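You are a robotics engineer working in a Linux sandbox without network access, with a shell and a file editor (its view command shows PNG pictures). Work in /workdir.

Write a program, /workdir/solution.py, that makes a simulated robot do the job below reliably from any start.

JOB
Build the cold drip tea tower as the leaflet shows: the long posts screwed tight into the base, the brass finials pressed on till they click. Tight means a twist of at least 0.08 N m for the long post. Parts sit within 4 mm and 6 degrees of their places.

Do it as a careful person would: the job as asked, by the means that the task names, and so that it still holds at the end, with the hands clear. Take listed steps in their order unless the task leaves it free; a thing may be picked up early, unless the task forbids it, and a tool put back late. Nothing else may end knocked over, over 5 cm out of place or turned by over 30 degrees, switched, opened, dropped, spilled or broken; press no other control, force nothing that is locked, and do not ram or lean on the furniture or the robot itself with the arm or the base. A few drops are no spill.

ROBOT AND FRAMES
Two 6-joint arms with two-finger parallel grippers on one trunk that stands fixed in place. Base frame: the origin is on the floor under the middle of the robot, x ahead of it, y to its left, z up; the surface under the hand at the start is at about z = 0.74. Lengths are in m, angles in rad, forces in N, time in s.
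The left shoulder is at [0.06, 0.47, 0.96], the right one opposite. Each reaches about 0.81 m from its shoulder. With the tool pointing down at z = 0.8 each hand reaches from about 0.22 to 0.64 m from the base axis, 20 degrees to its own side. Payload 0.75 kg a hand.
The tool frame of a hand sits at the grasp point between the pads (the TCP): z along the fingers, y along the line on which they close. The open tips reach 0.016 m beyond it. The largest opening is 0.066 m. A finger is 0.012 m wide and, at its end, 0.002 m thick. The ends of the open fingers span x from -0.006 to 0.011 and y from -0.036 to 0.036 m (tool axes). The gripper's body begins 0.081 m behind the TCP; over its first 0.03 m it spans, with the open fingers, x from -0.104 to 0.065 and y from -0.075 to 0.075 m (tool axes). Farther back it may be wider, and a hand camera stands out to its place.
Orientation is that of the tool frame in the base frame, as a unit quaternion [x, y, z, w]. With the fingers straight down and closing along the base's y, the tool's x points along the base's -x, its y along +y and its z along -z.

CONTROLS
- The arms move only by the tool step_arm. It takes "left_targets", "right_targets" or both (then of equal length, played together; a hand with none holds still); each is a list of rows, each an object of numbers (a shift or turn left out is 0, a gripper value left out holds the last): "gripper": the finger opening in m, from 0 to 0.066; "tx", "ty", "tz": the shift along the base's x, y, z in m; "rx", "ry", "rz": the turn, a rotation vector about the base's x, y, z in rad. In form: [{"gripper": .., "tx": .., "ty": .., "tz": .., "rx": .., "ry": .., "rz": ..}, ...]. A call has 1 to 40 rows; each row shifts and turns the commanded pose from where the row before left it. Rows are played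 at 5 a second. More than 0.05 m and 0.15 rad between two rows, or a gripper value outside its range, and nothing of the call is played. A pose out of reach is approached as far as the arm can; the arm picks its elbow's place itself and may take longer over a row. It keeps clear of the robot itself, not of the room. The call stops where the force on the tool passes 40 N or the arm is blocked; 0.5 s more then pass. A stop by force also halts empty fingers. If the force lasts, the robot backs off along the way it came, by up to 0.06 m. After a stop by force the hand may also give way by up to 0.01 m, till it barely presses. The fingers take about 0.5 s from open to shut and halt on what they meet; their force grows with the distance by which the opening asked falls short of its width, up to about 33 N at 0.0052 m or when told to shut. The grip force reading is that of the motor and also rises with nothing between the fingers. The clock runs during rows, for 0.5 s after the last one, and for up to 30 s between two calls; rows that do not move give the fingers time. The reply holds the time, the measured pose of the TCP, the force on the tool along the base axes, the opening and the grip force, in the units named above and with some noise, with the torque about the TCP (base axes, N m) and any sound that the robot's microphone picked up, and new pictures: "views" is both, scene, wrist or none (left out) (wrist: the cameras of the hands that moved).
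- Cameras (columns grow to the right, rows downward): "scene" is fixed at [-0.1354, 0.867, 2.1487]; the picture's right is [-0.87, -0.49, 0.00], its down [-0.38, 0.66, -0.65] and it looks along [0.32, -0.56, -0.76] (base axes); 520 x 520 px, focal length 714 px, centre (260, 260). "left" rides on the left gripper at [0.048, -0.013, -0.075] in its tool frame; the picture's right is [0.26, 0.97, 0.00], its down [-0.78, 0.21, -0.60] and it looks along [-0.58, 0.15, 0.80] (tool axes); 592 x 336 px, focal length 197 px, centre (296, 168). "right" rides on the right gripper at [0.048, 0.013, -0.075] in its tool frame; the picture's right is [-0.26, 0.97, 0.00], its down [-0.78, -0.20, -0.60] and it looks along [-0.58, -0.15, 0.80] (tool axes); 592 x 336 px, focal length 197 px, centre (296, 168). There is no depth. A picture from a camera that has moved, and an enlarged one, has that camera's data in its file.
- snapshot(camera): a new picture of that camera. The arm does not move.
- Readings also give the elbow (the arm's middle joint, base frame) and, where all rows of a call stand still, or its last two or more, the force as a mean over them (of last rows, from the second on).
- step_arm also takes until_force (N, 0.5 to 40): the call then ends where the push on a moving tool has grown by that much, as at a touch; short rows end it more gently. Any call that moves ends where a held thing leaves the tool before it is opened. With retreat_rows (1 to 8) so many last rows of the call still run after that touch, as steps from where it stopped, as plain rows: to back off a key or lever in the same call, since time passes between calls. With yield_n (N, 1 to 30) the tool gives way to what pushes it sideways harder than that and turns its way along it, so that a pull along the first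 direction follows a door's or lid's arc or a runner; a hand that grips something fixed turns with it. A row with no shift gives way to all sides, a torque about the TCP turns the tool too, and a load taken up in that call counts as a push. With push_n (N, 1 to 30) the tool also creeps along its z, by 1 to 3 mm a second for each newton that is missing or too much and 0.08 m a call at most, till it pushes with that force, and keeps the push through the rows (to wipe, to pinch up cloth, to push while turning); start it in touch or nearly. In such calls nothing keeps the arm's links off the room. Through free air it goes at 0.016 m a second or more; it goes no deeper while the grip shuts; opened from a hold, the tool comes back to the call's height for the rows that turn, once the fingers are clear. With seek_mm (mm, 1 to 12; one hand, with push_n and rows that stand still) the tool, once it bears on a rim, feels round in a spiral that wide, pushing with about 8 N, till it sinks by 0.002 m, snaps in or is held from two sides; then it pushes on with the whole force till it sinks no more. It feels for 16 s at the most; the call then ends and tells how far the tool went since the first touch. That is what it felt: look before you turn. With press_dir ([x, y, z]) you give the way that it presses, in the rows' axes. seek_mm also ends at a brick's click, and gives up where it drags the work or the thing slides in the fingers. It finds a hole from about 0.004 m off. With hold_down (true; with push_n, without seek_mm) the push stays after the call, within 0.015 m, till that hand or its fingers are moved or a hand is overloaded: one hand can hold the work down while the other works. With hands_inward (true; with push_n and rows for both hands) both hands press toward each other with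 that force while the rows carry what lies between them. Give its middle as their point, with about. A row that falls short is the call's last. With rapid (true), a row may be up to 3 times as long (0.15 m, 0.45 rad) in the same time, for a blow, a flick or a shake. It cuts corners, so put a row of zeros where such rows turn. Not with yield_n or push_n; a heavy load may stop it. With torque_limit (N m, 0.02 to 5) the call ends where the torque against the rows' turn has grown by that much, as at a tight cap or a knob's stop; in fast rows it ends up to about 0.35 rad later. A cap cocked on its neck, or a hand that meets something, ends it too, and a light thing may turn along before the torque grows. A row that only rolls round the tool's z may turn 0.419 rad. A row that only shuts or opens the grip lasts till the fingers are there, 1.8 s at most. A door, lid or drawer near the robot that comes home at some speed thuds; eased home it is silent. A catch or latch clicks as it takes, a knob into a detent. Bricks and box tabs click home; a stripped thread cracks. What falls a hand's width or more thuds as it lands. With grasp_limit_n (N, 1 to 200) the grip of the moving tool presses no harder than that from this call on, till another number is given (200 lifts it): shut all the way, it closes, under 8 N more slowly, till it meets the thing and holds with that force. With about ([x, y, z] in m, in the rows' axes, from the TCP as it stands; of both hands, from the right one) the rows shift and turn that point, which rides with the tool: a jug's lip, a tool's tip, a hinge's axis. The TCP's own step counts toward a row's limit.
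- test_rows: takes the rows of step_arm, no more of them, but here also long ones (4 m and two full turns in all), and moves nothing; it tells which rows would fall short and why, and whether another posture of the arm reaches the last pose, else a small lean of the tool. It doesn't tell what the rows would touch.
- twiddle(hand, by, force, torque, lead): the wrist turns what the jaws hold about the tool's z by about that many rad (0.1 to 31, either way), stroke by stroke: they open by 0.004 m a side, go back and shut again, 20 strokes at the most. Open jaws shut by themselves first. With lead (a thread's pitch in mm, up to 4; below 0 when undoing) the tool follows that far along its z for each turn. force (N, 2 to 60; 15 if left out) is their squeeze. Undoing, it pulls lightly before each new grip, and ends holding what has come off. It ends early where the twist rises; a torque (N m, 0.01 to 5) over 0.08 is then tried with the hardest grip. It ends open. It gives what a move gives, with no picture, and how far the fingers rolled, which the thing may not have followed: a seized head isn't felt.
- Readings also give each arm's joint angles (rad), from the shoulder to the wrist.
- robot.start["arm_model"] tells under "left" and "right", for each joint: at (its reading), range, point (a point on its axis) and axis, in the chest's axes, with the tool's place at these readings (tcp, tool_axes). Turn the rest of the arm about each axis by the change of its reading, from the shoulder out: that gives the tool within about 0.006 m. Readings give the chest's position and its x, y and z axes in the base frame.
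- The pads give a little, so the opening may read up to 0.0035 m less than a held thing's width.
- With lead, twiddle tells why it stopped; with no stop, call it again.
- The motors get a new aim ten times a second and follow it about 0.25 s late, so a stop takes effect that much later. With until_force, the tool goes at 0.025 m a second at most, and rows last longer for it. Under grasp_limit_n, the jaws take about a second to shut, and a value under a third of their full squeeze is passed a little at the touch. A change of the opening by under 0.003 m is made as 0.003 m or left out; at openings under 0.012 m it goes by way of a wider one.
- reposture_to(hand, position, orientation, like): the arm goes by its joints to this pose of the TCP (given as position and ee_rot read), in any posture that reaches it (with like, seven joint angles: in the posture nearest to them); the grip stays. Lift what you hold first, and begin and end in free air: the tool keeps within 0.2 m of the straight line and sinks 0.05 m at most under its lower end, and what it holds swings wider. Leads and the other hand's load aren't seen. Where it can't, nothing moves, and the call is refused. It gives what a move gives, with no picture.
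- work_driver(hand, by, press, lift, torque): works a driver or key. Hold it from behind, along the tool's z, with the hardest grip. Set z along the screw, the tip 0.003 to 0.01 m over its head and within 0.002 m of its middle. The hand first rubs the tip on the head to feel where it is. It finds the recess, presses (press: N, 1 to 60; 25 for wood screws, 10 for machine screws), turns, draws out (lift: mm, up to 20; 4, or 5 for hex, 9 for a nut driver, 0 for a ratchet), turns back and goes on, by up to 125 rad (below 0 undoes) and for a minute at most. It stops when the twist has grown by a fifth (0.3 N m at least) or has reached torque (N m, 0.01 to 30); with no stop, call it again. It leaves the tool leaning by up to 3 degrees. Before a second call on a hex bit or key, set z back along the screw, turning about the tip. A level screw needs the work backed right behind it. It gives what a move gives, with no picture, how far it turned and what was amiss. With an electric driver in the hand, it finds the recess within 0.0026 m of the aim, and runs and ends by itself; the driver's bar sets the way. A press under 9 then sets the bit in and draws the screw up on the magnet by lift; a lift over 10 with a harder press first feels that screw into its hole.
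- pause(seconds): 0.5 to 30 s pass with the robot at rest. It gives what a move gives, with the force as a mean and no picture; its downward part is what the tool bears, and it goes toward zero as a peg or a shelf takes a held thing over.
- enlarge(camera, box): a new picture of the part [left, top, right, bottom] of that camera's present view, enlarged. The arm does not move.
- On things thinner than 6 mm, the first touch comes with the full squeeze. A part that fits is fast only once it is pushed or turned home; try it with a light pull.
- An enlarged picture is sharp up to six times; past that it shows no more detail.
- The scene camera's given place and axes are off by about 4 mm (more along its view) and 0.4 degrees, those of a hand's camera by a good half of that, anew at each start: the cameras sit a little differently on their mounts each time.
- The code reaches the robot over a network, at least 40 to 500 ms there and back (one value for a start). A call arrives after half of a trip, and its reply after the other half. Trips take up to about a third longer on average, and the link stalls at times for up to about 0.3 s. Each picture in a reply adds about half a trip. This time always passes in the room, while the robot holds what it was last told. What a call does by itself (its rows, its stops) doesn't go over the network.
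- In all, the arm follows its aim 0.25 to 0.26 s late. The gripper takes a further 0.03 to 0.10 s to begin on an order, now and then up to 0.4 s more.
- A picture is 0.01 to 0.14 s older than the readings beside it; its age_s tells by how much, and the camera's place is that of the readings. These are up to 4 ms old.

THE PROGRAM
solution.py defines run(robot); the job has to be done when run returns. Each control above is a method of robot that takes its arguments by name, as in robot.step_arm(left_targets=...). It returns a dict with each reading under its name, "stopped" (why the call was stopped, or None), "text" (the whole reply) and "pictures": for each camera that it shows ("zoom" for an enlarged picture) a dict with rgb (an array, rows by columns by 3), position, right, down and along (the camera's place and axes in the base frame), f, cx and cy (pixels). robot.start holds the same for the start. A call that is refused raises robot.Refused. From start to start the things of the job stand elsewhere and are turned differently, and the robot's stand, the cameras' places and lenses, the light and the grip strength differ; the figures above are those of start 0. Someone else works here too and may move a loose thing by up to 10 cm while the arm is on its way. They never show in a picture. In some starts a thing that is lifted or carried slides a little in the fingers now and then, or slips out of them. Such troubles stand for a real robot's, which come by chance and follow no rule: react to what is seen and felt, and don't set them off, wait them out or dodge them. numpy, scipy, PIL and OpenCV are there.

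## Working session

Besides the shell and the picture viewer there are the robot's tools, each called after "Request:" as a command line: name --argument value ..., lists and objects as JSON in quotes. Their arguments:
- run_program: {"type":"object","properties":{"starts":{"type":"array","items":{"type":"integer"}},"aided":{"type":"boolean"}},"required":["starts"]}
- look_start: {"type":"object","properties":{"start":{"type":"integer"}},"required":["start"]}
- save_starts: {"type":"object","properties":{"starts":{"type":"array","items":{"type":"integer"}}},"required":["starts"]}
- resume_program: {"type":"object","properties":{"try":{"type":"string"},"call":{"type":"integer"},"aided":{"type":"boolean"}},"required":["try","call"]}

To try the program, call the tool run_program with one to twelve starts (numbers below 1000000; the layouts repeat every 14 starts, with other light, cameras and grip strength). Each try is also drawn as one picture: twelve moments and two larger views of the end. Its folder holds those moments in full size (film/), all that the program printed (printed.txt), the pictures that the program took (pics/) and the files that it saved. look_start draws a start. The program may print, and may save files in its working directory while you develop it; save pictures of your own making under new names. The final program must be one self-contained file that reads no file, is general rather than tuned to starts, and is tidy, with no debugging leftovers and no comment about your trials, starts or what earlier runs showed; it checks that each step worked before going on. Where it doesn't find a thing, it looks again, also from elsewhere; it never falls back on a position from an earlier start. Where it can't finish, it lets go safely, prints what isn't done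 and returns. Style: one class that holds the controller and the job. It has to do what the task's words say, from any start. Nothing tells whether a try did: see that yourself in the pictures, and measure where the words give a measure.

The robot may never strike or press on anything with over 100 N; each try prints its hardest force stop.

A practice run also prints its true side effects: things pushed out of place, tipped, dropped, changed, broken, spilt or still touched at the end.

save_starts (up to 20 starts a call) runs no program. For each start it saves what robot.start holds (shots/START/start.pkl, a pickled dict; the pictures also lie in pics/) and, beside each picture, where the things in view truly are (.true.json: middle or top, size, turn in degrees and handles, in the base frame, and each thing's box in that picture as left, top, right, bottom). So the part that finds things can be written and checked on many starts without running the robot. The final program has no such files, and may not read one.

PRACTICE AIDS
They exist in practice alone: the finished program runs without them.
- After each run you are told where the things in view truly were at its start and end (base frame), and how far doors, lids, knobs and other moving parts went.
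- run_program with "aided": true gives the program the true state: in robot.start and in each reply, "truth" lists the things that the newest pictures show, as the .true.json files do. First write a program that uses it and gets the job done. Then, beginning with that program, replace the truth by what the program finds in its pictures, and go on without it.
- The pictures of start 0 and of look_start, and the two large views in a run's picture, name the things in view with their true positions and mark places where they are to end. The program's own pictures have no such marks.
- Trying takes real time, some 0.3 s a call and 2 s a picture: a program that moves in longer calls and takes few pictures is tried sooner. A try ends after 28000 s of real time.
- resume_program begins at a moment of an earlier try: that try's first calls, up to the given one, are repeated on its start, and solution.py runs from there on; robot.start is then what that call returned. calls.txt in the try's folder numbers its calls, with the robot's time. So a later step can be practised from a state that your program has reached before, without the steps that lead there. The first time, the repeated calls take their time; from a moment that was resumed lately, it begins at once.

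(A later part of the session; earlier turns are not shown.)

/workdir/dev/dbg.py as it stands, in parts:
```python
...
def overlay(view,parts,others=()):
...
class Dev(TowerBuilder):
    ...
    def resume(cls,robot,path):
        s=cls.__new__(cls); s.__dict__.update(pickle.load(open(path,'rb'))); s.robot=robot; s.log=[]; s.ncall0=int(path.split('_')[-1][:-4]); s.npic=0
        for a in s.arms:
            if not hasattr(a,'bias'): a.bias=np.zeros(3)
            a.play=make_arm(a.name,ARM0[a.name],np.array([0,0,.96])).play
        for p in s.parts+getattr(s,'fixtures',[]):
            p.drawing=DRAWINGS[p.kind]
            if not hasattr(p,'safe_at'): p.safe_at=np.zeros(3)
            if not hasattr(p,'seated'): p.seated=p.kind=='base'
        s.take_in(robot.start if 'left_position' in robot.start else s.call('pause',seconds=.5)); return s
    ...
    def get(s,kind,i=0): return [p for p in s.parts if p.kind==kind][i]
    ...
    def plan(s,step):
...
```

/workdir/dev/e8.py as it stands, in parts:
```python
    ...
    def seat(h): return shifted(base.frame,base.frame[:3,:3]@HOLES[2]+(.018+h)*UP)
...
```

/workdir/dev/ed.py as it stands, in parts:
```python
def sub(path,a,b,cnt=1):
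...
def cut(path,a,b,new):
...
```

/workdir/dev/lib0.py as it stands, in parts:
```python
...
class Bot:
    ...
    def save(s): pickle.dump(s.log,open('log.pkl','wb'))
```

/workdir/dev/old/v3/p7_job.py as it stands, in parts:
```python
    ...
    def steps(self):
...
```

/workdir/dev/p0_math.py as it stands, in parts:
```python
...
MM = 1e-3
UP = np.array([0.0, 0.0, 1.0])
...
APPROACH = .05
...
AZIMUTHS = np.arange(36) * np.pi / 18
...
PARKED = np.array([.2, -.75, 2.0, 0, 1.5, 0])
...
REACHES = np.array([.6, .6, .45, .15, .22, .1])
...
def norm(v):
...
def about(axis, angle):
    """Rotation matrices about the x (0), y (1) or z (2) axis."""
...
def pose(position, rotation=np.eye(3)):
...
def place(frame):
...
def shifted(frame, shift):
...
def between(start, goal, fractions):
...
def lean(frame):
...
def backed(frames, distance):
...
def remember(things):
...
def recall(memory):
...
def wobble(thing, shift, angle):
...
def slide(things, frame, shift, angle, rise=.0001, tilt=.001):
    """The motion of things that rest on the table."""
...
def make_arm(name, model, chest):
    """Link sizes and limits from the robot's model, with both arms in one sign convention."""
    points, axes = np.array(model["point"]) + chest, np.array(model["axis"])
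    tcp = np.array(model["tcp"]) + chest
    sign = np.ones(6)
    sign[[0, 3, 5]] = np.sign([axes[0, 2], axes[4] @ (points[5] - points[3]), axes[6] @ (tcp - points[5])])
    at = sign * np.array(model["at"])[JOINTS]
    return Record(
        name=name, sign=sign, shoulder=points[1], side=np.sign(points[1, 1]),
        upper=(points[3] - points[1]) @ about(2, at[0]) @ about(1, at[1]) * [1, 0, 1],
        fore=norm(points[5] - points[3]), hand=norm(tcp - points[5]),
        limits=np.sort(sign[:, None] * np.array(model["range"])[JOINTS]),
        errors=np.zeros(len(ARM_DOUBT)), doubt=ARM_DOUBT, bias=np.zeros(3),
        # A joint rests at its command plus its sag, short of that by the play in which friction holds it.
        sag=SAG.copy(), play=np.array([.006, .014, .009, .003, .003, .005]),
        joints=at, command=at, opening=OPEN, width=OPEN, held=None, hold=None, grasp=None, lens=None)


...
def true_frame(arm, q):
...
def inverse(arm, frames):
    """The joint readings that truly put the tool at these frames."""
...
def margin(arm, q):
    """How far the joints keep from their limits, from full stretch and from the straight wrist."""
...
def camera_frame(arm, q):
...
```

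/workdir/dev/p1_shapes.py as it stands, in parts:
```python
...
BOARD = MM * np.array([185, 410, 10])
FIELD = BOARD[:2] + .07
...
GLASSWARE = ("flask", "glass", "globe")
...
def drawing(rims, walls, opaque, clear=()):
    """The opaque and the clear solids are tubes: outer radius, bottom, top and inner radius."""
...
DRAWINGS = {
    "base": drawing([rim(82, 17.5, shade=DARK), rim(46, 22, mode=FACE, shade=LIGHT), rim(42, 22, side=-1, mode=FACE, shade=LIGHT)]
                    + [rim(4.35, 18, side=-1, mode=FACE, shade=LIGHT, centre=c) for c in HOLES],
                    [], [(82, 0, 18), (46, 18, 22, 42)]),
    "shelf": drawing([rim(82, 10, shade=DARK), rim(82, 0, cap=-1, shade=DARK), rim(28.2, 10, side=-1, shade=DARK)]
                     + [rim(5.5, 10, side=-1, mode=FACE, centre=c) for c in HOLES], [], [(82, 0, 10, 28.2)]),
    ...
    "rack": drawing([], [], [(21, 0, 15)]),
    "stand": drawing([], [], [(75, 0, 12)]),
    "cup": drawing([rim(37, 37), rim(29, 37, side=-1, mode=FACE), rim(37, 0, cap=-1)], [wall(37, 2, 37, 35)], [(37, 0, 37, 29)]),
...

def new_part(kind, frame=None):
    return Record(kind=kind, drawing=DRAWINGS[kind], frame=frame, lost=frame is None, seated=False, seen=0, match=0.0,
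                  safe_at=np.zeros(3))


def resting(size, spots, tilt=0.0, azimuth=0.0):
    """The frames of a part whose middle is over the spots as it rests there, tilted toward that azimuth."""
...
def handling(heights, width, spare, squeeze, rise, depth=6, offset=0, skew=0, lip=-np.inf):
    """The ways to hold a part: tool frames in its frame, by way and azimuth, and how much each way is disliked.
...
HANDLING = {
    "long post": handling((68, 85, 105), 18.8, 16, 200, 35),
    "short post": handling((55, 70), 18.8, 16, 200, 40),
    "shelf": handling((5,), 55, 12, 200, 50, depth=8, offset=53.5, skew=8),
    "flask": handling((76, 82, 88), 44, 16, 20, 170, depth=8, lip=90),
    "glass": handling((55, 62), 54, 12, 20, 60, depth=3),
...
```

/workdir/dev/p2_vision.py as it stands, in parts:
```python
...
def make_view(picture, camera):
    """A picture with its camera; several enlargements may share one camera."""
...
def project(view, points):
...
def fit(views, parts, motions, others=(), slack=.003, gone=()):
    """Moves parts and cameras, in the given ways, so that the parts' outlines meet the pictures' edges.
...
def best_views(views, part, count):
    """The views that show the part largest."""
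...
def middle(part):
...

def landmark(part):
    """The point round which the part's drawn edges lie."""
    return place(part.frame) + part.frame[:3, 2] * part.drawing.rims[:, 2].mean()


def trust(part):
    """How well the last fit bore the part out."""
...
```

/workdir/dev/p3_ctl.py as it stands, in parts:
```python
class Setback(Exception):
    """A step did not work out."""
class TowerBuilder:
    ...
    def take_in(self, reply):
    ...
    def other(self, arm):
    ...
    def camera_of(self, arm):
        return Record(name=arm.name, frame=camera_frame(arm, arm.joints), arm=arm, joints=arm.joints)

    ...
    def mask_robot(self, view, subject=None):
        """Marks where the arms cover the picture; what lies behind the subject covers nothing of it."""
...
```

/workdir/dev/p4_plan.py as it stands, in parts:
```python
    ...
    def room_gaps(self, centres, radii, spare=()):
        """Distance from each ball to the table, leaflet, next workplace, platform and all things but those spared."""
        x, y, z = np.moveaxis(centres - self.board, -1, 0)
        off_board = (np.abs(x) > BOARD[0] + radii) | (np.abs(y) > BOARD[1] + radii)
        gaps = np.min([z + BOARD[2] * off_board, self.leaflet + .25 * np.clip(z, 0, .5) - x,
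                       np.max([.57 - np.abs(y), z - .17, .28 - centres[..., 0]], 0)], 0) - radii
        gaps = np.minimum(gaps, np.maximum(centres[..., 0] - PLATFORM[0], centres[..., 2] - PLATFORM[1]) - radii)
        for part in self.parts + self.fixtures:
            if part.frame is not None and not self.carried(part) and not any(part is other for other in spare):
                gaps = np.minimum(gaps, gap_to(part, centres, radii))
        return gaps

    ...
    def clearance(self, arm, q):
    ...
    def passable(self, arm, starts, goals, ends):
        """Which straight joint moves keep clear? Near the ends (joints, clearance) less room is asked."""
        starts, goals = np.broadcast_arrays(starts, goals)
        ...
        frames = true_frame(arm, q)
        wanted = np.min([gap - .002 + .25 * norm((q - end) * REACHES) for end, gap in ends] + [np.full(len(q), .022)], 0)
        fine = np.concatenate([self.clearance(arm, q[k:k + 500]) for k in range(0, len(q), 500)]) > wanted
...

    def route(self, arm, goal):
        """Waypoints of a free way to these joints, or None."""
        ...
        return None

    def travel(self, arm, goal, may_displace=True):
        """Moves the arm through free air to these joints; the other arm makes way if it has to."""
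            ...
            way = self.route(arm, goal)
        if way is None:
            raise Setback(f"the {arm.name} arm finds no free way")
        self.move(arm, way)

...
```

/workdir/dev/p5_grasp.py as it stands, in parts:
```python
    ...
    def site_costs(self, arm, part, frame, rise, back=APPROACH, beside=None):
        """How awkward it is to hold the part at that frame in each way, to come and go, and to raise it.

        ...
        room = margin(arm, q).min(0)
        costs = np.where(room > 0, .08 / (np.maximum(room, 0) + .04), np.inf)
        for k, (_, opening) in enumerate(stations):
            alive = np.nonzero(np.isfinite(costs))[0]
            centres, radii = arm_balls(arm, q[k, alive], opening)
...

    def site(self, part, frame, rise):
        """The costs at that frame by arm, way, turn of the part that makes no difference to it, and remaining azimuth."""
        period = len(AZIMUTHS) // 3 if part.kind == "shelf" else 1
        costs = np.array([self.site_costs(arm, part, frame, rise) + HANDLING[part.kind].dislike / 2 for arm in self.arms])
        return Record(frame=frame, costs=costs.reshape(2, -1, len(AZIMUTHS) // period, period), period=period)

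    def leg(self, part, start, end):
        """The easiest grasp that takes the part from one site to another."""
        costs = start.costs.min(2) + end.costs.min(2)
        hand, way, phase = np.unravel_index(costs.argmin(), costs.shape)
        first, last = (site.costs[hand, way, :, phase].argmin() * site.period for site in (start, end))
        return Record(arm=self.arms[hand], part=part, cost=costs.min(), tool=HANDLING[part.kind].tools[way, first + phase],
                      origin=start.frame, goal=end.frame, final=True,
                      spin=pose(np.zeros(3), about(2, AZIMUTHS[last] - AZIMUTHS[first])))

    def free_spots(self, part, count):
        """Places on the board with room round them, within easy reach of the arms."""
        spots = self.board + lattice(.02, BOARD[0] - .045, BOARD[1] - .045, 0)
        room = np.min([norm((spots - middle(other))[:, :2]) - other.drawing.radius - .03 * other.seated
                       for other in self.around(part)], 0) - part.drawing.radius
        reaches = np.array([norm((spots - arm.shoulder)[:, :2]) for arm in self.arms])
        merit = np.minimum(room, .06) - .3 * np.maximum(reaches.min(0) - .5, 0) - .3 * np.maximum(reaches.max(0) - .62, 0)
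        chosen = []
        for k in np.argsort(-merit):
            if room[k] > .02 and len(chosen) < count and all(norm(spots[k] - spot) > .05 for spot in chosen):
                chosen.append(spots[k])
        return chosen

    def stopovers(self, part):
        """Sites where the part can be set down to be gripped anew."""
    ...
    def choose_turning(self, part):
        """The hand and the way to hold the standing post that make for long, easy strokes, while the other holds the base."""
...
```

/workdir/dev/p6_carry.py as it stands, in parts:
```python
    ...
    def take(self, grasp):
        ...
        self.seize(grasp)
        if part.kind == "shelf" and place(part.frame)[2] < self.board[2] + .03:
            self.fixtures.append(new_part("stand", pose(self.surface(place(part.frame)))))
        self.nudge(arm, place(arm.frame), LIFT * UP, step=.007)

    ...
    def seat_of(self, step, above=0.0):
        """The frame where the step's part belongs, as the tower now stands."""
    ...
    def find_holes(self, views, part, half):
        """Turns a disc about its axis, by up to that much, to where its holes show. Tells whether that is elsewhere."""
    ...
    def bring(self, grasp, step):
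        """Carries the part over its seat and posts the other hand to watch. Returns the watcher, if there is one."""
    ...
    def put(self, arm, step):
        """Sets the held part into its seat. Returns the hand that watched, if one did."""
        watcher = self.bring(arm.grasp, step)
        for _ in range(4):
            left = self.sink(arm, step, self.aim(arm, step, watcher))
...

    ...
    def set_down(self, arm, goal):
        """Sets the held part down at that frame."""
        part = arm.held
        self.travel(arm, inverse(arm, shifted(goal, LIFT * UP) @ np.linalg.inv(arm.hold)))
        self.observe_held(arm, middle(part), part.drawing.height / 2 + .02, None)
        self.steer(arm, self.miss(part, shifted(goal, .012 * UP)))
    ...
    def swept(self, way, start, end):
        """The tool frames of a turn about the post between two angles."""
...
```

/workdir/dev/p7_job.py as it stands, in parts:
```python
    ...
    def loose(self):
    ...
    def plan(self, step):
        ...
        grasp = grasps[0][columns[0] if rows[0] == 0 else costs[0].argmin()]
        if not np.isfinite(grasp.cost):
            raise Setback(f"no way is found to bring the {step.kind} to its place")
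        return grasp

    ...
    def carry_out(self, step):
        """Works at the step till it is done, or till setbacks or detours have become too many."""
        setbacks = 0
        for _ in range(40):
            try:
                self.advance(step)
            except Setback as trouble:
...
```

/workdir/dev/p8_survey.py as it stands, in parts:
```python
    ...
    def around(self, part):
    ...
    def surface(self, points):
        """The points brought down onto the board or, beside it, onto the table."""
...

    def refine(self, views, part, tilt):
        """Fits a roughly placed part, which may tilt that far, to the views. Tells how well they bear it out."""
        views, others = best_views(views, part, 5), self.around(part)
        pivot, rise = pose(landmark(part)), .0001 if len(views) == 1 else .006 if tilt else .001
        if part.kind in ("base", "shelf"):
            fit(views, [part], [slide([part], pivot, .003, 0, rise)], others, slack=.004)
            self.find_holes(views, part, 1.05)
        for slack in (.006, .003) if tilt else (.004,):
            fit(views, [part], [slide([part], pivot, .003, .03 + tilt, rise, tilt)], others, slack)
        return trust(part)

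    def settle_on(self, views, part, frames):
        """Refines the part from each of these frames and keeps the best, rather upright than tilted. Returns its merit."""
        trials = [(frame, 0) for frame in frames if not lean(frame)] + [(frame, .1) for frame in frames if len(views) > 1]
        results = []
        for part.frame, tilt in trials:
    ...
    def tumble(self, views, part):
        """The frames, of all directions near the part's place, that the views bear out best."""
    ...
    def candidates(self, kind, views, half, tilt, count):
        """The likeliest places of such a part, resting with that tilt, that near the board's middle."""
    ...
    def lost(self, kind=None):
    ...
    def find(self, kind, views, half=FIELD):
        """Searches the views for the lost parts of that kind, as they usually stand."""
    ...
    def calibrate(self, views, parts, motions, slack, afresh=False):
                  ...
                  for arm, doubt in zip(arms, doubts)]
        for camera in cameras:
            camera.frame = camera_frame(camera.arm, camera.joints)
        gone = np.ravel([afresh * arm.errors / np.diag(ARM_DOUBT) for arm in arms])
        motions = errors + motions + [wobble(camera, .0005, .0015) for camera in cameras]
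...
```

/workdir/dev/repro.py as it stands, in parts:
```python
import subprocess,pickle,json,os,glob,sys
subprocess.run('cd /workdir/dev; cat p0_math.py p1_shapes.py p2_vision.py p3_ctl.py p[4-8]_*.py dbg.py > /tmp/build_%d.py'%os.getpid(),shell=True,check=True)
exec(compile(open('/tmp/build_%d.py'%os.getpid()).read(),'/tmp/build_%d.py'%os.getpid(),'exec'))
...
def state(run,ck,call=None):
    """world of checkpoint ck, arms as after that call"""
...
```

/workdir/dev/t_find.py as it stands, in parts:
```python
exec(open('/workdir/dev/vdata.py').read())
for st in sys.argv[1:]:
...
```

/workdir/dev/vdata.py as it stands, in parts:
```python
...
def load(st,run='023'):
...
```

```bash
cd /workdir/dev && mkdir -p old/v7 && cp p[0-8]_*.py dbg.py old/v7/ && cat > /tmp/e.py <<'E'
import sys; sys.path.insert(0,'/workdir/dev')
from ed import *
# router
cut('p3_ctl.py','    def route(self, arm, goal):','    def travel(self','''    def detours(self, arm, goal, scatter):
        """Free joint angles scattered round the way to the goal, many of them behind and above its ends."""
        count, chance = 150, self.chance
        along, spread = np.clip(chance.uniform(-.4, 1.4, count), 0, 1), scatter * chance.uniform(.2, 1.3, (count, 1))
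        vias = between(true_frame(arm, arm.joints), true_frame(arm, goal), along)
        vias = backed(vias, spread * chance.uniform(0, 2, (count, 1)))
        shifts = spread * (chance.normal(0, 1, (count, 3)) * [1, 1, 0] + chance.uniform(0, 4, (count, 1)) * UP)
        vias = inverse(arm, pose(place(vias) + shifts, about(2, chance.normal(0, 8 * spread[:, 0])) @ vias[:, :3, :3]))
        if not arm.held:
            vias[::3] = arm.joints + along[::3, None] * (goal - arm.joints)
            vias[::3, 1:] += np.minimum(spread[::3] / .08, 1) * (PARKED - vias[::3])[:, 1:]
        vias = vias[margin(arm, vias) > 0]
        return vias[self.clearance(arm, vias) > .023][:40]

    def route(self, arm, goal):
        """Waypoints of a free way to these joints, or None. Ways are grown from both ends till two of them join."""
        ends = [(q, self.clearance(arm, q[None])[0]) for q in (arm.joints, goal)]
        if self.passable(arm, arm.joints[None], goal[None], ends)[0]:
            return [goal]
        trees = [[q[None]] for q, _ in ends]
        for scatter in (.04, .08, .025, .12, .05, .16, .08, .03, .12):
            vias, known = self.detours(arm, goal, scatter), [len(ways) for ways in trees]
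            for ways in trees if len(vias) else []:
                tips = np.array([way[-1] for way in ways])
                nearest = cdist(vias * REACHES, tips * REACHES).argmin(1)
                free = self.passable(arm, tips[nearest], vias, ends)
                ways += [np.vstack([ways[k], via]) for k, via in zip(nearest[free], vias[free])]
            tips = [np.array([way[-1] for way in ways]) for ways in trees]
            lengths = [np.array([norm(np.diff(way, axis=0) * REACHES).sum() for way in ways]) for ways in trees]
            costs = lengths[0][:, None] + lengths[1] + 1.5 * cdist(tips[0] * REACHES, tips[1] * REACHES)
            costs[:known[0], :known[1]] = np.inf
            for batch in np.array_split(np.argsort(costs, None)[:60], min(costs.size, 5)):
                out, back = np.unravel_index(batch, costs.shape)
                for k in np.nonzero(self.passable(arm, tips[0][out], tips[1][back], ends))[0]:
                    return self.straighten(arm, np.vstack([trees[0][out[k]], trees[1][back[k]][::-1]]), ends)
        return None

    def straighten(self, arm, way, ends):
        """Those waypoints after the first that can't be left out."""
        if len(way) < 3:
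            return list(way[1:])
        skip = np.nonzero(np.r_[True, self.passable(arm, way[0], way[2:], ends)])[0][-1] + 1
        return [way[skip]] + self.straighten(arm, way[skip:], ends)

''')
sub('p3_ctl.py',"gap - .002 + .25 * norm((q - end) * REACHES) for","gap - .002 + .25 * np.maximum(norm((q - end) * REACHES) - .02, 0) for")
sub('p3_ctl.py','''        if way is None:
            raise Setback(f"the {arm.name} arm finds no free way")''','''        if way is None:
            arm.mishaps.append(goal)
            raise Setback(f"the {arm.name} arm finds no free way")''')
sub('p3_ctl.py',"np.min([z + BOARD[2] * off_board, ","np.min([z + BOARD[2] * off_board + .002, ")
sub('p0_math.py',"grasp=None, lens=None)","grasp=None, lens=None, mishaps=[])")
# fixtures
sub('p1_shapes.py','''    "stand": drawing([], [], [(75, 0, 12)]),''','''    "rail": drawing([], [], [(8, 0, 110)]),
    "peg": drawing([], [], [(6, 0, 16)]),''')
sub('p1_shapes.py','''def new_part(''','''# What bears a part of the kit and stays on the board when that is taken.
BEARERS = {"shelf": [("rail", pose(MM * np.array([-55, y, 6]), about(1, np.pi / 2))) for y in (-39, 39)],
           "short post": [("peg", pose(np.zeros(3)))]}


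def new_part(''')
sub('p1_shapes.py',''']),
}


# What bears''',''']),
}
# What bears''')
sub('p5_grasp.py','''        if part.kind == "shelf" and place(part.frame)[2] < self.board[2] + .03:
            self.fixtures.append(new_part("stand", pose(self.surface(place(part.frame)))))
''','''        self.fixtures += [new_part(kind, shifted(frame, self.surface(place(part.frame)))) for kind, frame in part.bearers]
        part.bearers = []
''')
sub('p1_shapes.py',"safe_at=np.zeros(3))","safe_at=np.zeros(3), bearers=BEARERS.get(kind, []))")
sub('p1_shapes.py',"handling((5,), 55","handling((5, 11), 55")
sub('p4_plan.py','''        room = np.min([norm((spots - middle(other))[:, :2]) - other.drawing.radius - .03 * other.seated
''','''        room = np.min([norm((spots - middle(other))[:, :2]) - footprint(other) - .03 * other.seated
''')
sub('p2_vision.py','''def landmark(part):''','''def footprint(part):
    return np.hypot(part.drawing.radius, np.sin(lean(part.frame)) * part.drawing.height / 2)


def landmark(part):''')
# legs
sub('p4_plan.py','''        costs = np.where(room > 0, .08 / (np.maximum(room, 0) + .04), np.inf)
''','''        costs = np.where(room > 0, .08 / (np.maximum(room, 0) + .04), np.inf)
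        costs += sum(2 * np.exp(-(norm(q[0] - joints) / .6) ** 2) for joints in arm.mishaps)
''')
cut('p4_plan.py','    def site(self','    def free_spots','''    def site(self, part, frame, rise):
        """Costs and wrist angles by arm, way, turn of the part that makes no difference to it, and remaining azimuth."""
        how, period = HANDLING[part.kind], len(AZIMUTHS) // 3 if part.kind == "shelf" else 1
        costs = np.array([self.site_costs(arm, part, frame, rise) + how.dislike / 2 for arm in self.arms])
        costs = costs.reshape(2, -1, len(AZIMUTHS) // period, period)
        wrists = np.array([inverse(arm, frame @ how.tools)[..., [3, 5]] for arm in self.arms], np.float32)
        return Record(frame=frame, costs=costs, wrists=wrists.reshape(*costs.shape, 2), period=period)

    def leg(self, part, start, end):
        """The easiest grasp that takes the part from one site to another without wringing the wrist."""
        rough = start.costs.min(2) + end.costs.min(2)
        hand, way, phase = np.unravel_index(np.argsort(rough, None)[:20], rough.shape)
        wring = np.abs(start.wrists[hand, way, :, phase][:, :, None] - end.wrists[hand, way, :, phase][:, None]).max(-1)
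        costs = start.costs[hand, way, :, phase][:, :, None] + end.costs[hand, way, :, phase][:, None]
        costs += .05 * wring + (2 if part.kind in GLASSWARE else .3) * np.maximum(wring - 1.6, 0)
        best, first, last = np.unravel_index(costs.argmin(), costs.shape)
        return Record(arm=self.arms[hand[best]], part=part, cost=costs.min(), origin=start.frame, goal=end.frame, final=True,
                      tool=HANDLING[part.kind].tools[way[best], first * start.period + phase[best]],
                      choice=(hand[best], way[best], first, phase[best]),
                      spin=pose(np.zeros(3), about(2, AZIMUTHS[(last - first) * start.period])))

    def respin(self, grasp, step):
        """Chooses anew how the held part is to be turned in its seat."""
        site, (hand, way, first, phase) = self.site(grasp.part, self.seat_of(step), HANDLING[step.kind].rise), grasp.choice
        costs = site.costs[hand, way, :, phase] + .5 * np.abs(site.wrists[hand, way, :, phase] - grasp.arm.joints[[3, 5]]).max(-1)
        if np.isfinite(costs.min()):
            grasp.spin = pose(np.zeros(3), about(2, AZIMUTHS[(costs.argmin() - first) * site.period]))

''')
sub('p6_carry.py','''        watcher = self.bring(arm.grasp, step)
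''','''        if arm.mishaps:
            self.respin(arm.grasp, step)
        watcher = self.bring(arm.grasp, step)
''')
sub('p7_job.py','''            part = arm.held
            if part and arm.width''','''            part = arm.held
            arm.mishaps.append(arm.joints)
            if part and arm.width''')
sub('p7_job.py','''        setbacks = 0
        for _ in range(40):''','''        setbacks = 0
        for arm in self.arms:
            arm.mishaps = []
        for _ in range(40):''')
sub('p7_job.py','''        if not np.isfinite(grasp.cost):
''','''        if not np.isfinite(grasp.cost):
            grasp.part.lost = True
''')
# refine with camera slack
cut('p8_survey.py','    def refine(self','    def settle_on','''    def refine(self, views, part, tilt):
        """Fits a roughly placed part, which may tilt that far, to the views. Tells how well they bear it out."""
        views, others = best_views(views, part, 5), self.around(part)
        cameras = [view.camera for view in views if view.camera is not self.scene]
        pivot, rise = pose(landmark(part)), .0001 if len(views) == 1 else .006 if tilt else .001
        memory, play = remember(cameras), [wobble(camera, camera.doubt, 2 * camera.doubt) for camera in cameras]
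        if part.kind in ("base", "shelf"):
            fit(views, [part], [slide([part], pivot, .003, 0, rise)], others, slack=.004)
            self.find_holes(views, part, 1.05)
        for slack in (.006, .003) if tilt else (.004,):
            fit(views, [part], [slide([part], pivot, .005, .03 + tilt, rise, tilt)] + play, others, slack)
        recall(memory)
        return trust(part)

''')
sub('p3_ctl.py',"arm=arm, joints=arm.joints)","arm=arm, joints=arm.joints, doubt=.0015)")
sub('p8_survey.py','''        for camera in cameras:
            camera.frame = camera_frame(camera.arm, camera.joints)
        gone''','''        for camera in cameras:
            camera.frame, camera.doubt = camera_frame(camera.arm, camera.joints), .0003
        gone''')
sub('dbg.py',"            if not hasattr(a,'bias'): a.bias=np.zeros(3)\n","            if not hasattr(a,'bias'): a.bias=np.zeros(3)\n            if not hasattr(a,'mishaps'): a.mishaps=[]\n")
sub('dbg.py',"        for p in s.parts+getattr(s,'fixtures',[]):\n","        s.fixtures=[f for f in s.fixtures if f.kind!='stand']+[new_part(k,shifted(m,place(f.frame))) for f in s.fixtures if f.kind=='stand' for k,m in BEARERS['shelf']]\n        for p in s.parts+getattr(s,'fixtures',[]):\n            if not hasattr(p,'bearers'): p.bearers=BEARERS.get(p.kind,[])\n")
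E
python3 /tmp/e.py; cat t_find.py vdata.py
```

```text
exec(open('/workdir/dev/vdata.py').read())
for st in sys.argv[1:]:
    b,scene,views=load(st); t=time.process_time(); print('start',st)
    b.find('base',[scene],half=(.2,.4))
    if b.base.lost: print('no base'); continue
    b.board=place(b.base.frame)*[1,1,0]+.75*UP; b.find('shelf',[scene])
    extra=[v for v in views if v.tag!='cal']
    def look_from(arm,spot,*a,**k): print('    look',arm.name,spot*1e3,[p.kind for p in b.parts if p.lost]); return False
    b.look_from=look_from
    b.inspect=lambda p: print('    inspect',p.kind,middle(p)*1e3) or [scene]+views
    b.register([scene]+[v for v in views if v.tag=='cal'])
    print('  ',' '.join('%s:%s'%(p.kind,'LOST' if p.lost else '%.0f/%.0f'%(norm(err(b,p.kind,p.frame)),np.degrees(lean(p.frame)))) for p in b.parts if p.kind!='cup' or p.lost))
    print('  cups',[(place(c.frame)-b.board)*1e3 for c in b.fixtures if c.kind=='cup'],[trust(c) for c in b.fixtures if c.kind=='cup'],len(b.fixtures))
    print('  cpu %.1f mem %d'%(time.process_time()-t,resource.getrusage(0).ru_maxrss/1024))
exec(open('/workdir/dev/offline.py').read())
import sys,glob
def load(st,run='023'):
    V=pickle.load(open(f'/workdir/runs/{run}_start{st}/V.pkl','rb')); b=Dev(Record(start=V['start'])); views=[]
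    W=V['views'][0]['pic']; big=cv2.resize(W['rgb'],None,fx=2,fy=2,interpolation=cv2.INTER_LINEAR)
    def mk(v,pic):
        for a,q,w in zip(b.arms,v['joints'],v['widths']): a.joints=q; a.width=w; a.frame=true_frame(a,q)
        cam=b.scene if v['name']=='scene' else b.camera_of(b.left if v['name']=='left' else b.right)
        view=make_view(pic,cam); b.mask_robot(view); view.tag=v['tag']; return view
    for v in V['views'][1:9]:
        p=v['pic']; s=2*W['f']/p['f']; M=np.array([[s,0,2*W['cx']-s*p['cx']+.5*s-.5],[0,s,2*W['cy']-s*p['cy']+.5*s-.5]])
        cv2.warpAffine(cv2.GaussianBlur(p['rgb'],(0,0),.5),M,big.shape[1::-1],dst=big,borderMode=cv2.BORDER_TRANSPARENT)
    scene=mk(V['views'][0],dict(W,rgb=big,f=2*W['f'],cx=2*W['cx'],cy=2*W['cy']))
    b.T=[t for t in V['truth'] if t['name'] in KIND]
    return b,scene,[mk(v,v['pic']) for v in V['views'][9:]]
def err(b,kind,frame):
    m=place(frame)+frame[:3,2]*DRAWINGS[kind].height/2; T=[np.array(t['centre']) for t in b.T if KIND[t['name']]==kind]
    return min((m-t for t in T),key=norm)*1e3 if T else m*1e3
def report(b,kind,found): print('  %-10s'%kind,' | '.join('%.2f c%.2f m%.2f n%d e%.0f'%(f[0],f[2],f[3],f[4],norm(err(b,kind,f[1]))) for f in found))Traceback (most recent call last):
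  File "/tmp/e.py", line 4, in <module>
    cut('p3_ctl.py','    def route(self, arm, goal):','    def travel(self','''    def detours(self, arm, goal, scatter):
    ~~~^^^^^^^^^^^^^^^^^^^^^^^^^^^^^^^^^^^^^^^^^^^^^^^^^^^^^^^^^^^^^^^^^^^^^^^^^^^^^^^^^^^^^^^^^^^^^^^^^^^^^^^^^^^^^^^^^^
            """Free joint angles scattered round the way to the goal, many of them behind and above its ends."""
            ^^^^^^^^^^^^^^^^^^^^^^^^^^^^^^^^^^^^^^^^^^^^^^^^^^^^^^^^^^^^^^^^^^^^^^^^^^^^^^^^^^^^^^^^^^^^^^^^^^^^
    ...<41 lines>...
    
    
    ''')
    ^^^^
  File "/workdir/dev/ed.py", line 4, in cut
    s=open(path).read(); i=s.index(a); j=s.index(b,i) if b else len(s); open(path,'w').write(s[:i]+new+s[j:])
                           ~~~~~~~^^^
ValueError: substring not found
```

```bash
cd /workdir/dev && grep -n "    def \|^class" p[3-8]_*.py | awk -F: '{printf "%s:%s ", $1, $3}' | sed 's/    def //g; s/(self[^)]*)//g' | fold -w 220; diff -q p3_ctl.py old/v7/p3_ctl.py
```

```text
p3_ctl.py:class Setback(Exception) p3_ctl.py:class TowerBuilder p3_ctl.py:__init__ p3_ctl.py:call p3_ctl.py:take_in p3_ctl.py:other p3_ctl.py:send p3_ctl.py:follow p3_ctl.py:learn_sag p3_ctl.py:line p3_ctl.py:glide p3_ct
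l.py:nudge p3_ctl.py:settle p3_ctl.py:swing p3_ctl.py:resync p3_ctl.py:grip p3_ctl.py:camera_of p3_ctl.py:shoot p3_ctl.py:mask_robot p3_ctl.py:carried p4_plan.py:room_gaps) p4_plan.py:bulk p4_plan.py:arm_gaps p4_plan.py:
clearance p4_plan.py:passable p4_plan.py:route p4_plan.py:travel p4_plan.py:move p4_plan.py:park p4_plan.py:viewpoints p4_plan.py:look_from, room=.025) p5_grasp.py:site_costs p5_grasp.py:site p5_grasp.py:leg p5_grasp.py:
free_spots p5_grasp.py:stopovers p5_grasp.py:relays p5_grasp.py:choose_grasp p5_grasp.py:choose_rescue p5_grasp.py:choose_bearing p5_grasp.py:choose_turning p6_carry.py:locate p6_carry.py:close_up p6_carry.py:seize p6_ca
rry.py:take p6_carry.py:let_go p6_carry.py:tower p6_carry.py:seat_of p6_carry.py:observe p6_carry.py:    attempt(parts, slack) p6_carry.py:realign p6_carry.py:retrace p6_carry.py:slips p6_carry.py:find_holes p6_carry.py:
observe_held p6_carry.py:miss p6_carry.py:steer p6_carry.py:push p6_carry.py:bring p6_carry.py:focus p6_carry.py:aim p6_carry.py:sink p6_carry.py:    left() p6_carry.py:put p6_carry.py:confirm p6_carry.py:set_down p6_car
ry.py:press p6_carry.py:hold_base p6_carry.py:release_base p6_carry.py:thread_left p6_carry.py:swept p6_carry.py:stroke p6_carry.py:screw p7_job.py:loose p7_job.py:plan p7_job.py:fit_part p7_job.py:press_again p7_job.py:
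advance p7_job.py:recover p7_job.py:carry_out p7_job.py:withdraw p7_job.py:put_aside p7_job.py:build p8_survey.py:overview p8_survey.py:around p8_survey.py:surface p8_survey.py:refine p8_survey.py:settle_on p8_survey.py:
tumble p8_survey.py:candidates p8_survey.py:lost p8_survey.py:accept p8_survey.py:find p8_survey.py:find_fallen p8_survey.py:inspect p8_survey.py:search p8_survey.py:check_scene p8_survey.py:promise p8_survey.py:calibrat
e p8_survey.py:adjust p8_survey.py:sight p8_survey.py:tour p8_survey.py:prepare p8_survey.py:register 
```

```bash
cd /workdir/dev && cat > ed.py <<'E'
import glob
def _where(path,a):
    if path=='dbg.py': return '/workdir/dev/dbg.py'
    F=[f for f in sorted(glob.glob('/workdir/dev/p[0-8]_*.py')) if a in open(f).read()]; assert len(F)==1,(F,a); return F[0]
def sub(path,a,b,cnt=1):
    path=_where(path,a); s=open(path).read(); assert s.count(a)>=1,(path,a); open(path,'w').write(s.replace(a,b,cnt))
def cut(path,a,b,new):
    path=_where(path,a); s=open(path).read(); i=s.index(a); j=s.index(b,i) if b else len(s); open(path,'w').write(s[:i]+new+s[j:])
E
python3 /tmp/e.py && cat > t_a.py <<'E'
exec(open('/workdir/dev/repro.py').read())
np.set_printoptions(precision=2)
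def tr(b,arm,goal,n=4):
    for k in range(n):
        t=time.process_time(); w=b.route(arm,goal); print('   ',None if w is None else (len(w),'%.2f'%norm(np.diff([arm.joints]+w,axis=0)*REACHES).sum(),'%.2f'%norm((goal-arm.joints)*REACHES)),'%.1fs'%(time.process_time()-t))
b=state('027_start30',1000); arm=b.right; g=arm.grasp; step=[s for s in b.steps if s.kind=='globe'][0]
tool=b.seat_of(step)@g.spin@np.linalg.inv(arm.hold); goal=inverse(arm,shifted(tool,.06*UP))
print(arm.joints,goal,b.clearance(arm,np.array([arm.joints,goal]))); tr(b,arm,goal)
b=state('027_start28',63,103); step=b.steps[0]; p=min(b.loose(),key=lambda p:norm(place(p.frame)-[.564,-.238,.757])); p.frame=b.seat_of(step); p.seated=True; step.part=p
w=b.choose_turning(p); arm=w.arm; goal=inverse(arm,backed(b.swept(w,w.entry,w.entry)[0],APPROACH))
print(arm.name,arm.joints,goal,b.clearance(arm,np.array([arm.joints,goal])),w.entry,w.sweep); tr(b,arm,goal)
for run,ck in (('027_start35',1223),('027_start37',1051)):
    b=state(run,ck); t=time.process_time()
    g=b.plan(b.steps[13]); print(time.process_time()-t, g.goal)
print(resource.getrusage(0).ru_maxrss/1024)
E
python3 t_a.py
```

```text
[ 0.66  0.15  1.72 -0.69  1.89 -0.79] [0.76 0.51 0.86 0.42 0.95 2.56] [0.05 0.04]
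    None 14.2s
    None 14.2s
    None 14.1s
    None 13.9s
right [ 0.48  0.56  1.55  0.89  0.75 -1.43] [0.71 0.65 1.13 0.02 1.1  0.05] [0.02 0.01] 1.5707963267948966 3.141592653589793
    (3, '0.56', '0.32') 0.3s
    (3, '0.55', '0.32') 0.3s
    (3, '0.46', '0.32') 0.3s
    (3, '0.40', '0.32') 0.3s
== plan globe : globe [ 453.22 -353.88  740.29] right cost 2.9 tilt 1.05>1.05 cpu 1.2 t2489 final
1.1649931600000016 [[ 1.   -0.03  0.    0.48]
 [ 0.03  1.    0.    0.06]
 [ 0.    0.    1.    0.96]
 [ 0.    0.    0.    1.  ]]
== plan globe : globe [ 449.58 -343.31  749.55] right cost 2.8 tilt 1.17>1.17 cpu 0.6 t1870 final
0.5897579399999984 [[ 1.   -0.05  0.    0.48]
 [ 0.05  1.    0.    0.06]
 [ 0.    0.    1.    0.96]
 [ 0.    0.    0.    1.  ]]
619.92578125
```

```bash
cd /workdir/dev && cat > t_a.py <<'E'
exec(open('/workdir/dev/repro.py').read())
np.set_printoptions(precision=2)
for run,ck,i in (('027_start35',1223,12),('027_start37',1051,12)):
    b=state(run,ck); t=time.process_time()
    g=b.plan(b.steps[i]); print(time.process_time()-t, g.goal, g.goal@g.spin@g.tool)
print(resource.getrusage(0).ru_maxrss/1024)
E
python3 t_a.py; python3 t_find.py 14 16 18 19 22 27 2>&1 | cut -c1-250
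```

```text
== plan finial : finial [530.94 298.86 750.64] left cost 0.4 tilt 0.56>0.56 cpu 0.5 t2489 final
0.5498756700000001 [[ 1.   -0.03  0.    0.45]
 [ 0.03  1.    0.    0.01]
 [ 0.    0.    1.    1.  ]
 [ 0.    0.    0.    1.  ]] [[-0.31  0.93  0.2   0.45]
 [ 0.79  0.37 -0.49  0.01]
 [-0.53  0.   -0.85  1.02]
 [ 0.    0.    0.    1.  ]]
== plan finial : finial [695.43 210.52 751.86] left cost 11.1 tilt 0.74>0.68 cpu 10.3 t1870 [335.71 -76.56 761.4 ]
10.272608237 [[ 0.    0.5   0.87  0.34]
 [-0.    0.87 -0.5  -0.08]
 [-1.    0.    0.    0.76]
 [ 0.    0.    0.    1.  ]] [[-0.67  0.5   0.54  0.35]
 [ 0.39  0.87 -0.31 -0.08]
 [-0.63 -0.   -0.78  0.77]
 [ 0.    0.    0.    1.  ]]
136.76953125
start 14
   base:2/0 shelf:3/0 shelf:2/0 short post:2/0 short post:2/0 short post:2/0 long post:2/0 long post:2/0 long post:2/0 glass:2/0 globe:8/0 flask:2/0 lid:3/0 finial:3/0 finial:2/0 finial:3/0
  cups [array([ -82.8, -357.2,    0. ])] [0.0] 15
  cpu 32.6 mem 398
start 16
   base:2/0 shelf:1/0 shelf:2/0 short post:3/0 short post:3/0 short post:2/0 long post:3/0 long post:3/0 long post:3/0 glass:4/0 globe:3/0 flask:2/0 lid:2/0 finial:2/0 finial:2/0 finial:2/0
  cups [array([ -85.9, -351.1,    0.1])] [np.float64(0.7543859649122807)] 15
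  cpu 30.4 mem 422
start 18
    look right [ 380.6 -470.3  750. ] ['finial']
    look left [380.6 289.7 750. ] ['finial']
    look right [ 380.6 -280.3  750. ] ['finial']
    look right [ 600.6 -470.3  750. ] ['finial']
    inspect finial [ 651.3 -340.1  761.8]
    inspect finial [ 348.7 -459.7  763.1]
    inspect finial [ 312.3 -449.9  760.6]
    look left [600.6 289.7 750. ] ['finial']
    look left [600.6  99.7 750. ] ['finial']
    look right [600.6  99.7 750. ] ['finial']
    look right [600.6 -90.3 750. ] ['finial']
    look left [600.6 -90.3 750. ] ['finial']
    look left [380.6  99.7 750. ] ['finial']
    look right [380.6  99.7 750. ] ['finial']
    look right [380.6 -90.3 750. ] ['finial']
    look left [380.6 -90.3 750. ] ['finial']
    look right [ 600.6 -280.3  750. ] ['finial']
    inspect finial [ 651.3 -340.1  761.8]
    inspect finial [ 348.7 -459.7  763.1]
    inspect finial [ 312.3 -449.9  760.6]
   base:4/0 shelf:4/0 shelf:4/0 short post:4/0 short post:4/0 short post:4/0 long post:4/0 long post:4/0 long post:4/0 glass:5/0 globe:4/0 flask:5/0 lid:5/0 finial:5/0 finial:4/0 finial:LOST
  cups [array([ -85.5, -349.4,    2.1])] [np.float64(0.729957805907173)] 15
  cpu 134.0 mem 454
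start 19
   base:1/0 shelf:1/0 shelf:1/0 short post:1/0 short post:1/0 short post:1/0 long post:1/0 long post:1/0 long post:1/0 glass:1/0 globe:1/0 flask:1/0 lid:1/0 finial:1/0 finial:1/0 finial:1/0
  cups [array([ -84.7, -348.7,   -0.1])] [np.float64(0.7111459968602826)] 15
  cpu 31.2 mem 473
start 22
   base:3/0 shelf:3/0 shelf:3/0 short post:4/0 short post:4/0 short post:4/0 long post:4/0 long post:4/0 long post:3/0 glass:4/0 globe:4/0 flask:3/0 lid:3/0 finial:3/0 finial:3/0 finial:3/0
  cups [array([ -84.8, -349.7,    1. ])] [np.float64(0.776)] 15
  cpu 31.0 mem 473
start 27
no base
```

```bash
cd /workdir/dev && cat >> repro.py <<'E'
from PIL import Image
def picture(run,call):
    f=pickle.load(open('/workdir/looks/%s/files.pkl'%run,'rb'))[call]; d=json.load(open(f)); d['rgb']=np.array(Image.open(f[:-4]+'png').convert('RGB')); return d
def at(b,call):
    while 'left_position' not in b.C[call-1][2]: call-=1
    b.take_in(b.C[call-1][2])
def view_at(b,run,call):
    at(b,call); name=b.C[call-1][1]['camera']; v=make_view(picture(run,call),b.scene if name=='scene' else b.camera_of(b.left if name=='left' else b.right)); b.mask_robot(v); return v
def overview_at(b,run,call):
    at(b,call); T=[[picture(run,call+2*i+j) for j in (0,1)] for i in (0,1)]
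    v=make_view({**T[0][0],'rgb':np.vstack([np.hstack([t['rgb'] for t in r]) for r in T])},b.scene); b.mask_robot(v); return v
E
cat > t_a.py <<'E'
exec(open('/workdir/dev/repro.py').read())
np.set_printoptions(precision=1)
run='027_start35'; b=state(run,982); p=min(b.loose(),key=lambda p:norm(place(p.frame)-[.602,.257,.749])); p.lost=True
views=[overview_at(b,run,996)]
for c in (1002,1005,1008,1012,1016):
    views.append(view_at(b,run,c)); t=time.process_time(); b.find('finial',views); print(c,p.lost,middle(p)*1e3,time.process_time()-t)
    if not p.lost: print(b.refine(views,p,0),p.seen); p.lost=True
close=[view_at(b,run,c) for c in (1017,1020,1023,1026)]
pr=new_part('finial',pose([.533,.297,.75])); print(b.settle_on(close,pr,[pr.frame]+b.tumble(close,pr)),middle(pr)*1e3,lean(pr.frame))
close=[view_at(b,run,c) for c in (1027,1030,1034,1037)]
pr=new_part('finial',pose([.60,.40,.75])); print(b.settle_on(close,pr,[pr.frame]+b.tumble(close,pr)),middle(pr)*1e3,lean(pr.frame))
print(resource.getrusage(0).ru_maxrss/1024)
E
python3 t_a.py; python3 a12.py ../runs/027_start37 60 200 | grep -v "step\|repo" | head -5;  python3 - <<'E'
import pickle
C=pickle.load(open('/workdir/runs/027_start37/calls.pkl','rb'))
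print([(i+1,c[0][:3],c[1]['camera'][0]) for i,c in enumerate(C[:200]) if 'camera' in c[1]])
E
```

```text
1002 True [601.9 256.8 761.9] 1.1584934900000001
1005 True [601.9 256.8 761.9] 1.1760019889999997
1008 True [601.9 256.8 761.9] 1.3411551500000005
1012 True [601.9 256.8 761.9] 1.6023252290000007
1016 True [601.9 256.8 761.9] 1.7883317399999994
0.7777777777777778 [531.7 298.7 762.1] 0.0
0.27897435897435896 [603.4 393.4 761.4] 1.5344564924400563
232.47265625
[(7, 'enl', 's'), (8, 'enl', 's'), (9, 'enl', 's'), (10, 'enl', 's'), (14, 'sna', 'l'), (17, 'sna', 'l'), (20, 'sna', 'l'), (23, 'sna', 'l'), (26, 'sna', 'l'), (29, 'sna', 'l'), (32, 'sna', 'l'), (35, 'sna', 'l'), (40, 'sna', 'r'), (43, 'sna', 'r'), (46, 'sna', 'r'), (49, 'sna', 'r'), (52, 'sna', 'r'), (55, 'sna', 'r'), (58, 'sna', 'r'), (61, 'sna', 'r'), (66, 'sna', 'l'), (69, 'sna', 'l'), (72, 'sna', 'r'), (75, 'sna', 'l'), (76, 'enl', 's'), (79, 'enl', 'l'), (82, 'enl', 'l'), (83, 'enl', 'l'), (84, 'enl', 's'), (87, 'enl', 'r'), (90, 'enl', 'r'), (91, 'enl', 'r'), (92, 'enl', 's'), (95, 'enl', 'r'), (98, 'enl', 'r'), (101, 'enl', 'r'), (104, 'sna', 'r'), (107, 'sna', 'l'), (110, 'sna', 'r'), (113, 'sna', 'l'), (116, 'sna', 'r'), (119, 'sna', 'l'), (122, 'sna', 'l'), (125, 'sna', 'r'), (128, 'sna', 'r'), (131, 'sna', 'l'), (132, 'enl', 's'), (135, 'enl', 'l'), (138, 'enl', 'l'), (139, 'enl', 'l'), (140, 'enl', 's'), (144, 'enl', 'r'), (147, 'enl', 'r'), (150, 'enl', 'r'), (151, 'enl', 's'), (154, 'enl', 'l'), (157, 'enl', 'l'), (160, 'enl', 'l'), (161, 'enl', 's'), (167, 'enl', 's'), (168, 'enl', 's'), (169, 'enl', 's'), (170, 'enl', 's'), (173, 'sna', 'l'), (176, 'sna', 'l'), (179, 'sna', 'r'), (182, 'sna', 'l'), (185, 'sna', 'l'), (188, 'sna', 'r'), (189, 'enl', 's'), (192, 'enl', 'l'), (195, 'enl', 'l'), (196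, 'enl', 'l'), (200, 'enl', 'r')]
```

```bash
cd /workdir/dev && cat > t_a.py <<'E'
exec(open('/workdir/dev/repro.py').read())
np.set_printoptions(precision=1)
run='027_start35'; b=state(run,982); p=min(b.loose(),key=lambda p:norm(place(p.frame)-[.602,.257,.749])); p.lost=True
views=[overview_at(b,run,996)]
for c in (1002,1005,1008,1012,1016):
    views.append(view_at(b,run,c))
    print(c,[(middle(q)*1e3,round(float(b.settle_on(views,q,[q.frame])),2),middle(q)*1e3,q.seen) for q in b.candidates('finial',views,FIELD,0,4)])
pr=new_part('finial',pose([.5317,.2987,.75]))
ims=[]
for v in views:
    q=Record(**vars(pr)); print(b.refine([v],q,0),q.seen,middle(q)*1e3)
    uv=project(v,middle(pr))[0].astype(int); im=overlay(v,[pr],b.around(pr)); im=np.pad(im,((40,40),(40,40),(0,0)))[max(uv[1],0):uv[1]+80,max(uv[0],0):uv[0]+80]
    if im.shape[:2]==(80,80): ims.append(cv2.resize(im,None,fx=3,fy=3,interpolation=cv2.INTER_NEAREST))
Image.fromarray(np.hstack(ims)).save('/tmp/m.png')
E
python3 t_a.py
```

```text
1002 [(array([606.6, 323. , 763. ]), 0.35, array([605.1, 327.1, 760.1]), 27), (array([ 394.6, -257. ,  763. ]), 0.16, array([ 389.2, -258.2,  762.8]), 14), (array([530.6, 299. , 763. ]), 0.41, array([530.6, 299.5, 762.7]), 21), (array([426.6, 283. , 763. ]), 0.25, array([426.6, 279. , 763. ]), 39)]
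1005 [(array([606.6, 323. , 763. ]), 0.35, array([605.1, 327.1, 760.1]), 27), (array([ 394.6, -257. ,  763. ]), 0.16, array([ 389.2, -258.2,  762.8]), 14), (array([530.6, 299. , 763. ]), 0.41, array([530.6, 299.5, 762.7]), 21), (array([426.6, 283. , 763. ]), 0.25, array([426.6, 279. , 763. ]), 39)]
1008 [(array([606.6, 323. , 763. ]), 0.35, array([605.1, 327.1, 760.1]), 27), (array([ 394.6, -257. ,  763. ]), 0.16, array([ 389.2, -258.2,  762.8]), 14), (array([530.6, 299. , 763. ]), 0.41, array([530.6, 299.5, 762.7]), 21), (array([426.6, 283. , 763. ]), 0.25, array([426.6, 279. , 763. ]), 39)]
1012 [(array([606.6, 323. , 763. ]), 0.39, array([606.7, 327.7, 753.4]), 27), (array([ 394.6, -257. ,  763. ]), 0.16, array([ 389.2, -258.2,  762.8]), 14), (array([530.6, 299. , 763. ]), 0.41, array([530.6, 299.5, 762.7]), 21), (array([426.6, 283. , 763. ]), 0.25, array([426.6, 279. , 763. ]), 39)]
1016 [(array([530.6, 299. , 763. ]), 0.41, array([530.6, 299.5, 762.7]), 21), (array([606.6, 323. , 763. ]), 0.51, array([607.6, 325.8, 756.2]), 51), (array([ 394.6, -257. ,  763. ]), 0.16, array([ 389.2, -258.2,  762.8]), 14), (array([ 398.6, -309. ,  763. ]), 0.13, array([ 399.7, -313.1,  763. ]), 8)]
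0.0 0 [531.7 298.7 763. ]
0.4146341463414634 21 [530.7 299.4 763. ]
0.0 0 [531.7 298.7 763. ]
0.0 0 [531.7 298.7 763. ]
0.0 0 [531.7 298.7 763. ]
0.0 0 [531.7 298.7 763. ]
```

View /tmp/m.png

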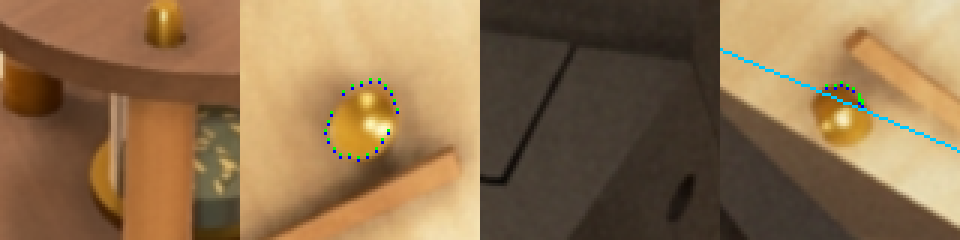

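```bash
cd /workdir/dev && cat > t_a.py <<'E'
exec(open('/workdir/dev/repro.py').read())
np.set_printoptions(precision=1)
run='027_start37'; b=state(run,160); print([p.kind for p in b.lost()])
views=[overview_at(b,run,7)]+[view_at(b,run,c) for c in (14,17,20,23,26,29,32,35,40,43,46,49,52,55,58,61)]
for v in views[1:]: v.camera.doubt=.0003
for extra in ((),(66,69,72,75)):
    views+=[view_at(b,run,c) for c in extra]; t=time.process_time()
    probes=[probe for tilt in (0, np.pi / 2) for probe in b.candidates('finial', views, FIELD, tilt, 4)]
    for q in probes: print('  ',middle(q)*1e3,'%.2f'%b.settle_on(views,q,[q.frame]+b.tumble(views,q)),middle(q)*1e3,np.degrees(lean(q.frame)).round(),q.seen)
    print(time.process_time()-t)
for cs in ((76,79,82,83),(132,135,138,139),(189,192,195,196)):
    close=[view_at(b,run,c) for c in cs]
    pr=new_part('finial',resting(DRAWINGS['finial'],np.array([.704,.204,.74]),np.pi/2,2.)); print(b.settle_on(close,pr,[pr.frame]+b.tumble(close,pr)),middle(pr)*1e3,lean(pr.frame),pr.frame[:3,2]*100)
Image.fromarray(np.hstack([cv2.resize(overlay(v,[pr]),(400,int(400*v.size[1]/v.size[0])))[:227] for v in close[1:]])).save('/tmp/m.png')
print(resource.getrusage(0).ru_maxrss/1024)
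E
python3 t_a.py
```

```text
['finial']
   [603.  -75.1 763. ] 0.58 [607.4 -73.8 756.9] 94.0 63
   [575.  356.9 763. ] 0.47 [572.3 347.6 769.5] 114.0 187
   [407.  272.9 763. ] 0.37 [411.1 274.8 759.9] 15.0 118
   [699.  200.9 753. ] 0.68 [703.5 203.6 750.7] 90.0 183
   [699.  204.9 751.4] 0.69 [703.5 203.6 750.7] 90.0 156
   [571.  360.9 761.4] 0.45 [572.8 347.7 769.2] 114.0 183
   [ 479.  -347.1  761.4] 0.45 [ 482.1 -356.1  766. ] 0.0 19
   [ 607.  -263.1  761.4] 0.57 [ 610.6 -252.6  767.8] 68.0 113
35.268781000000004
   [ 407.  -295.1  763. ] 0.35 [ 410.5 -295.3  758. ] 126.0 164
   [571.  352.9 763. ] 0.43 [576.2 356.4 761.2] 70.0 177
   [603.  -75.1 763. ] 0.58 [607.4 -73.8 756.9] 94.0 63
   [ 395.  -271.1  763. ] 0.34 [ 385.4 -277.2  761.8] 0.0 101
   [699.  204.9 751.4] 0.71 [703.7 203.6 750.5] 90.0 198
   [ 479.  -347.1  761.4] 0.15 [ 483.7 -345.8  762.1] 91.0 0
   [ 399.  -267.1  761.4] 0.42 [ 401.2 -267.5  754.8] 98.0 95
   [ 407.  -295.1  761.4] 0.36 [ 407.3 -296.5  759.9] 58.0 156
36.42079280000001
0.7356424581005587 [704.2 204.4 749.5] 1.5362832823081434 [ 83.1 -55.5   3.5]
0.7468156424581005 [704.  203.8 750.1] 1.5131879935478691 [ 82.2 -56.6   5.8]
0.7016901408450704 [707.1 203.3 751.4] 1.5073747622704488 [ 81.9 -57.1   6.3]
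334.66796875
```

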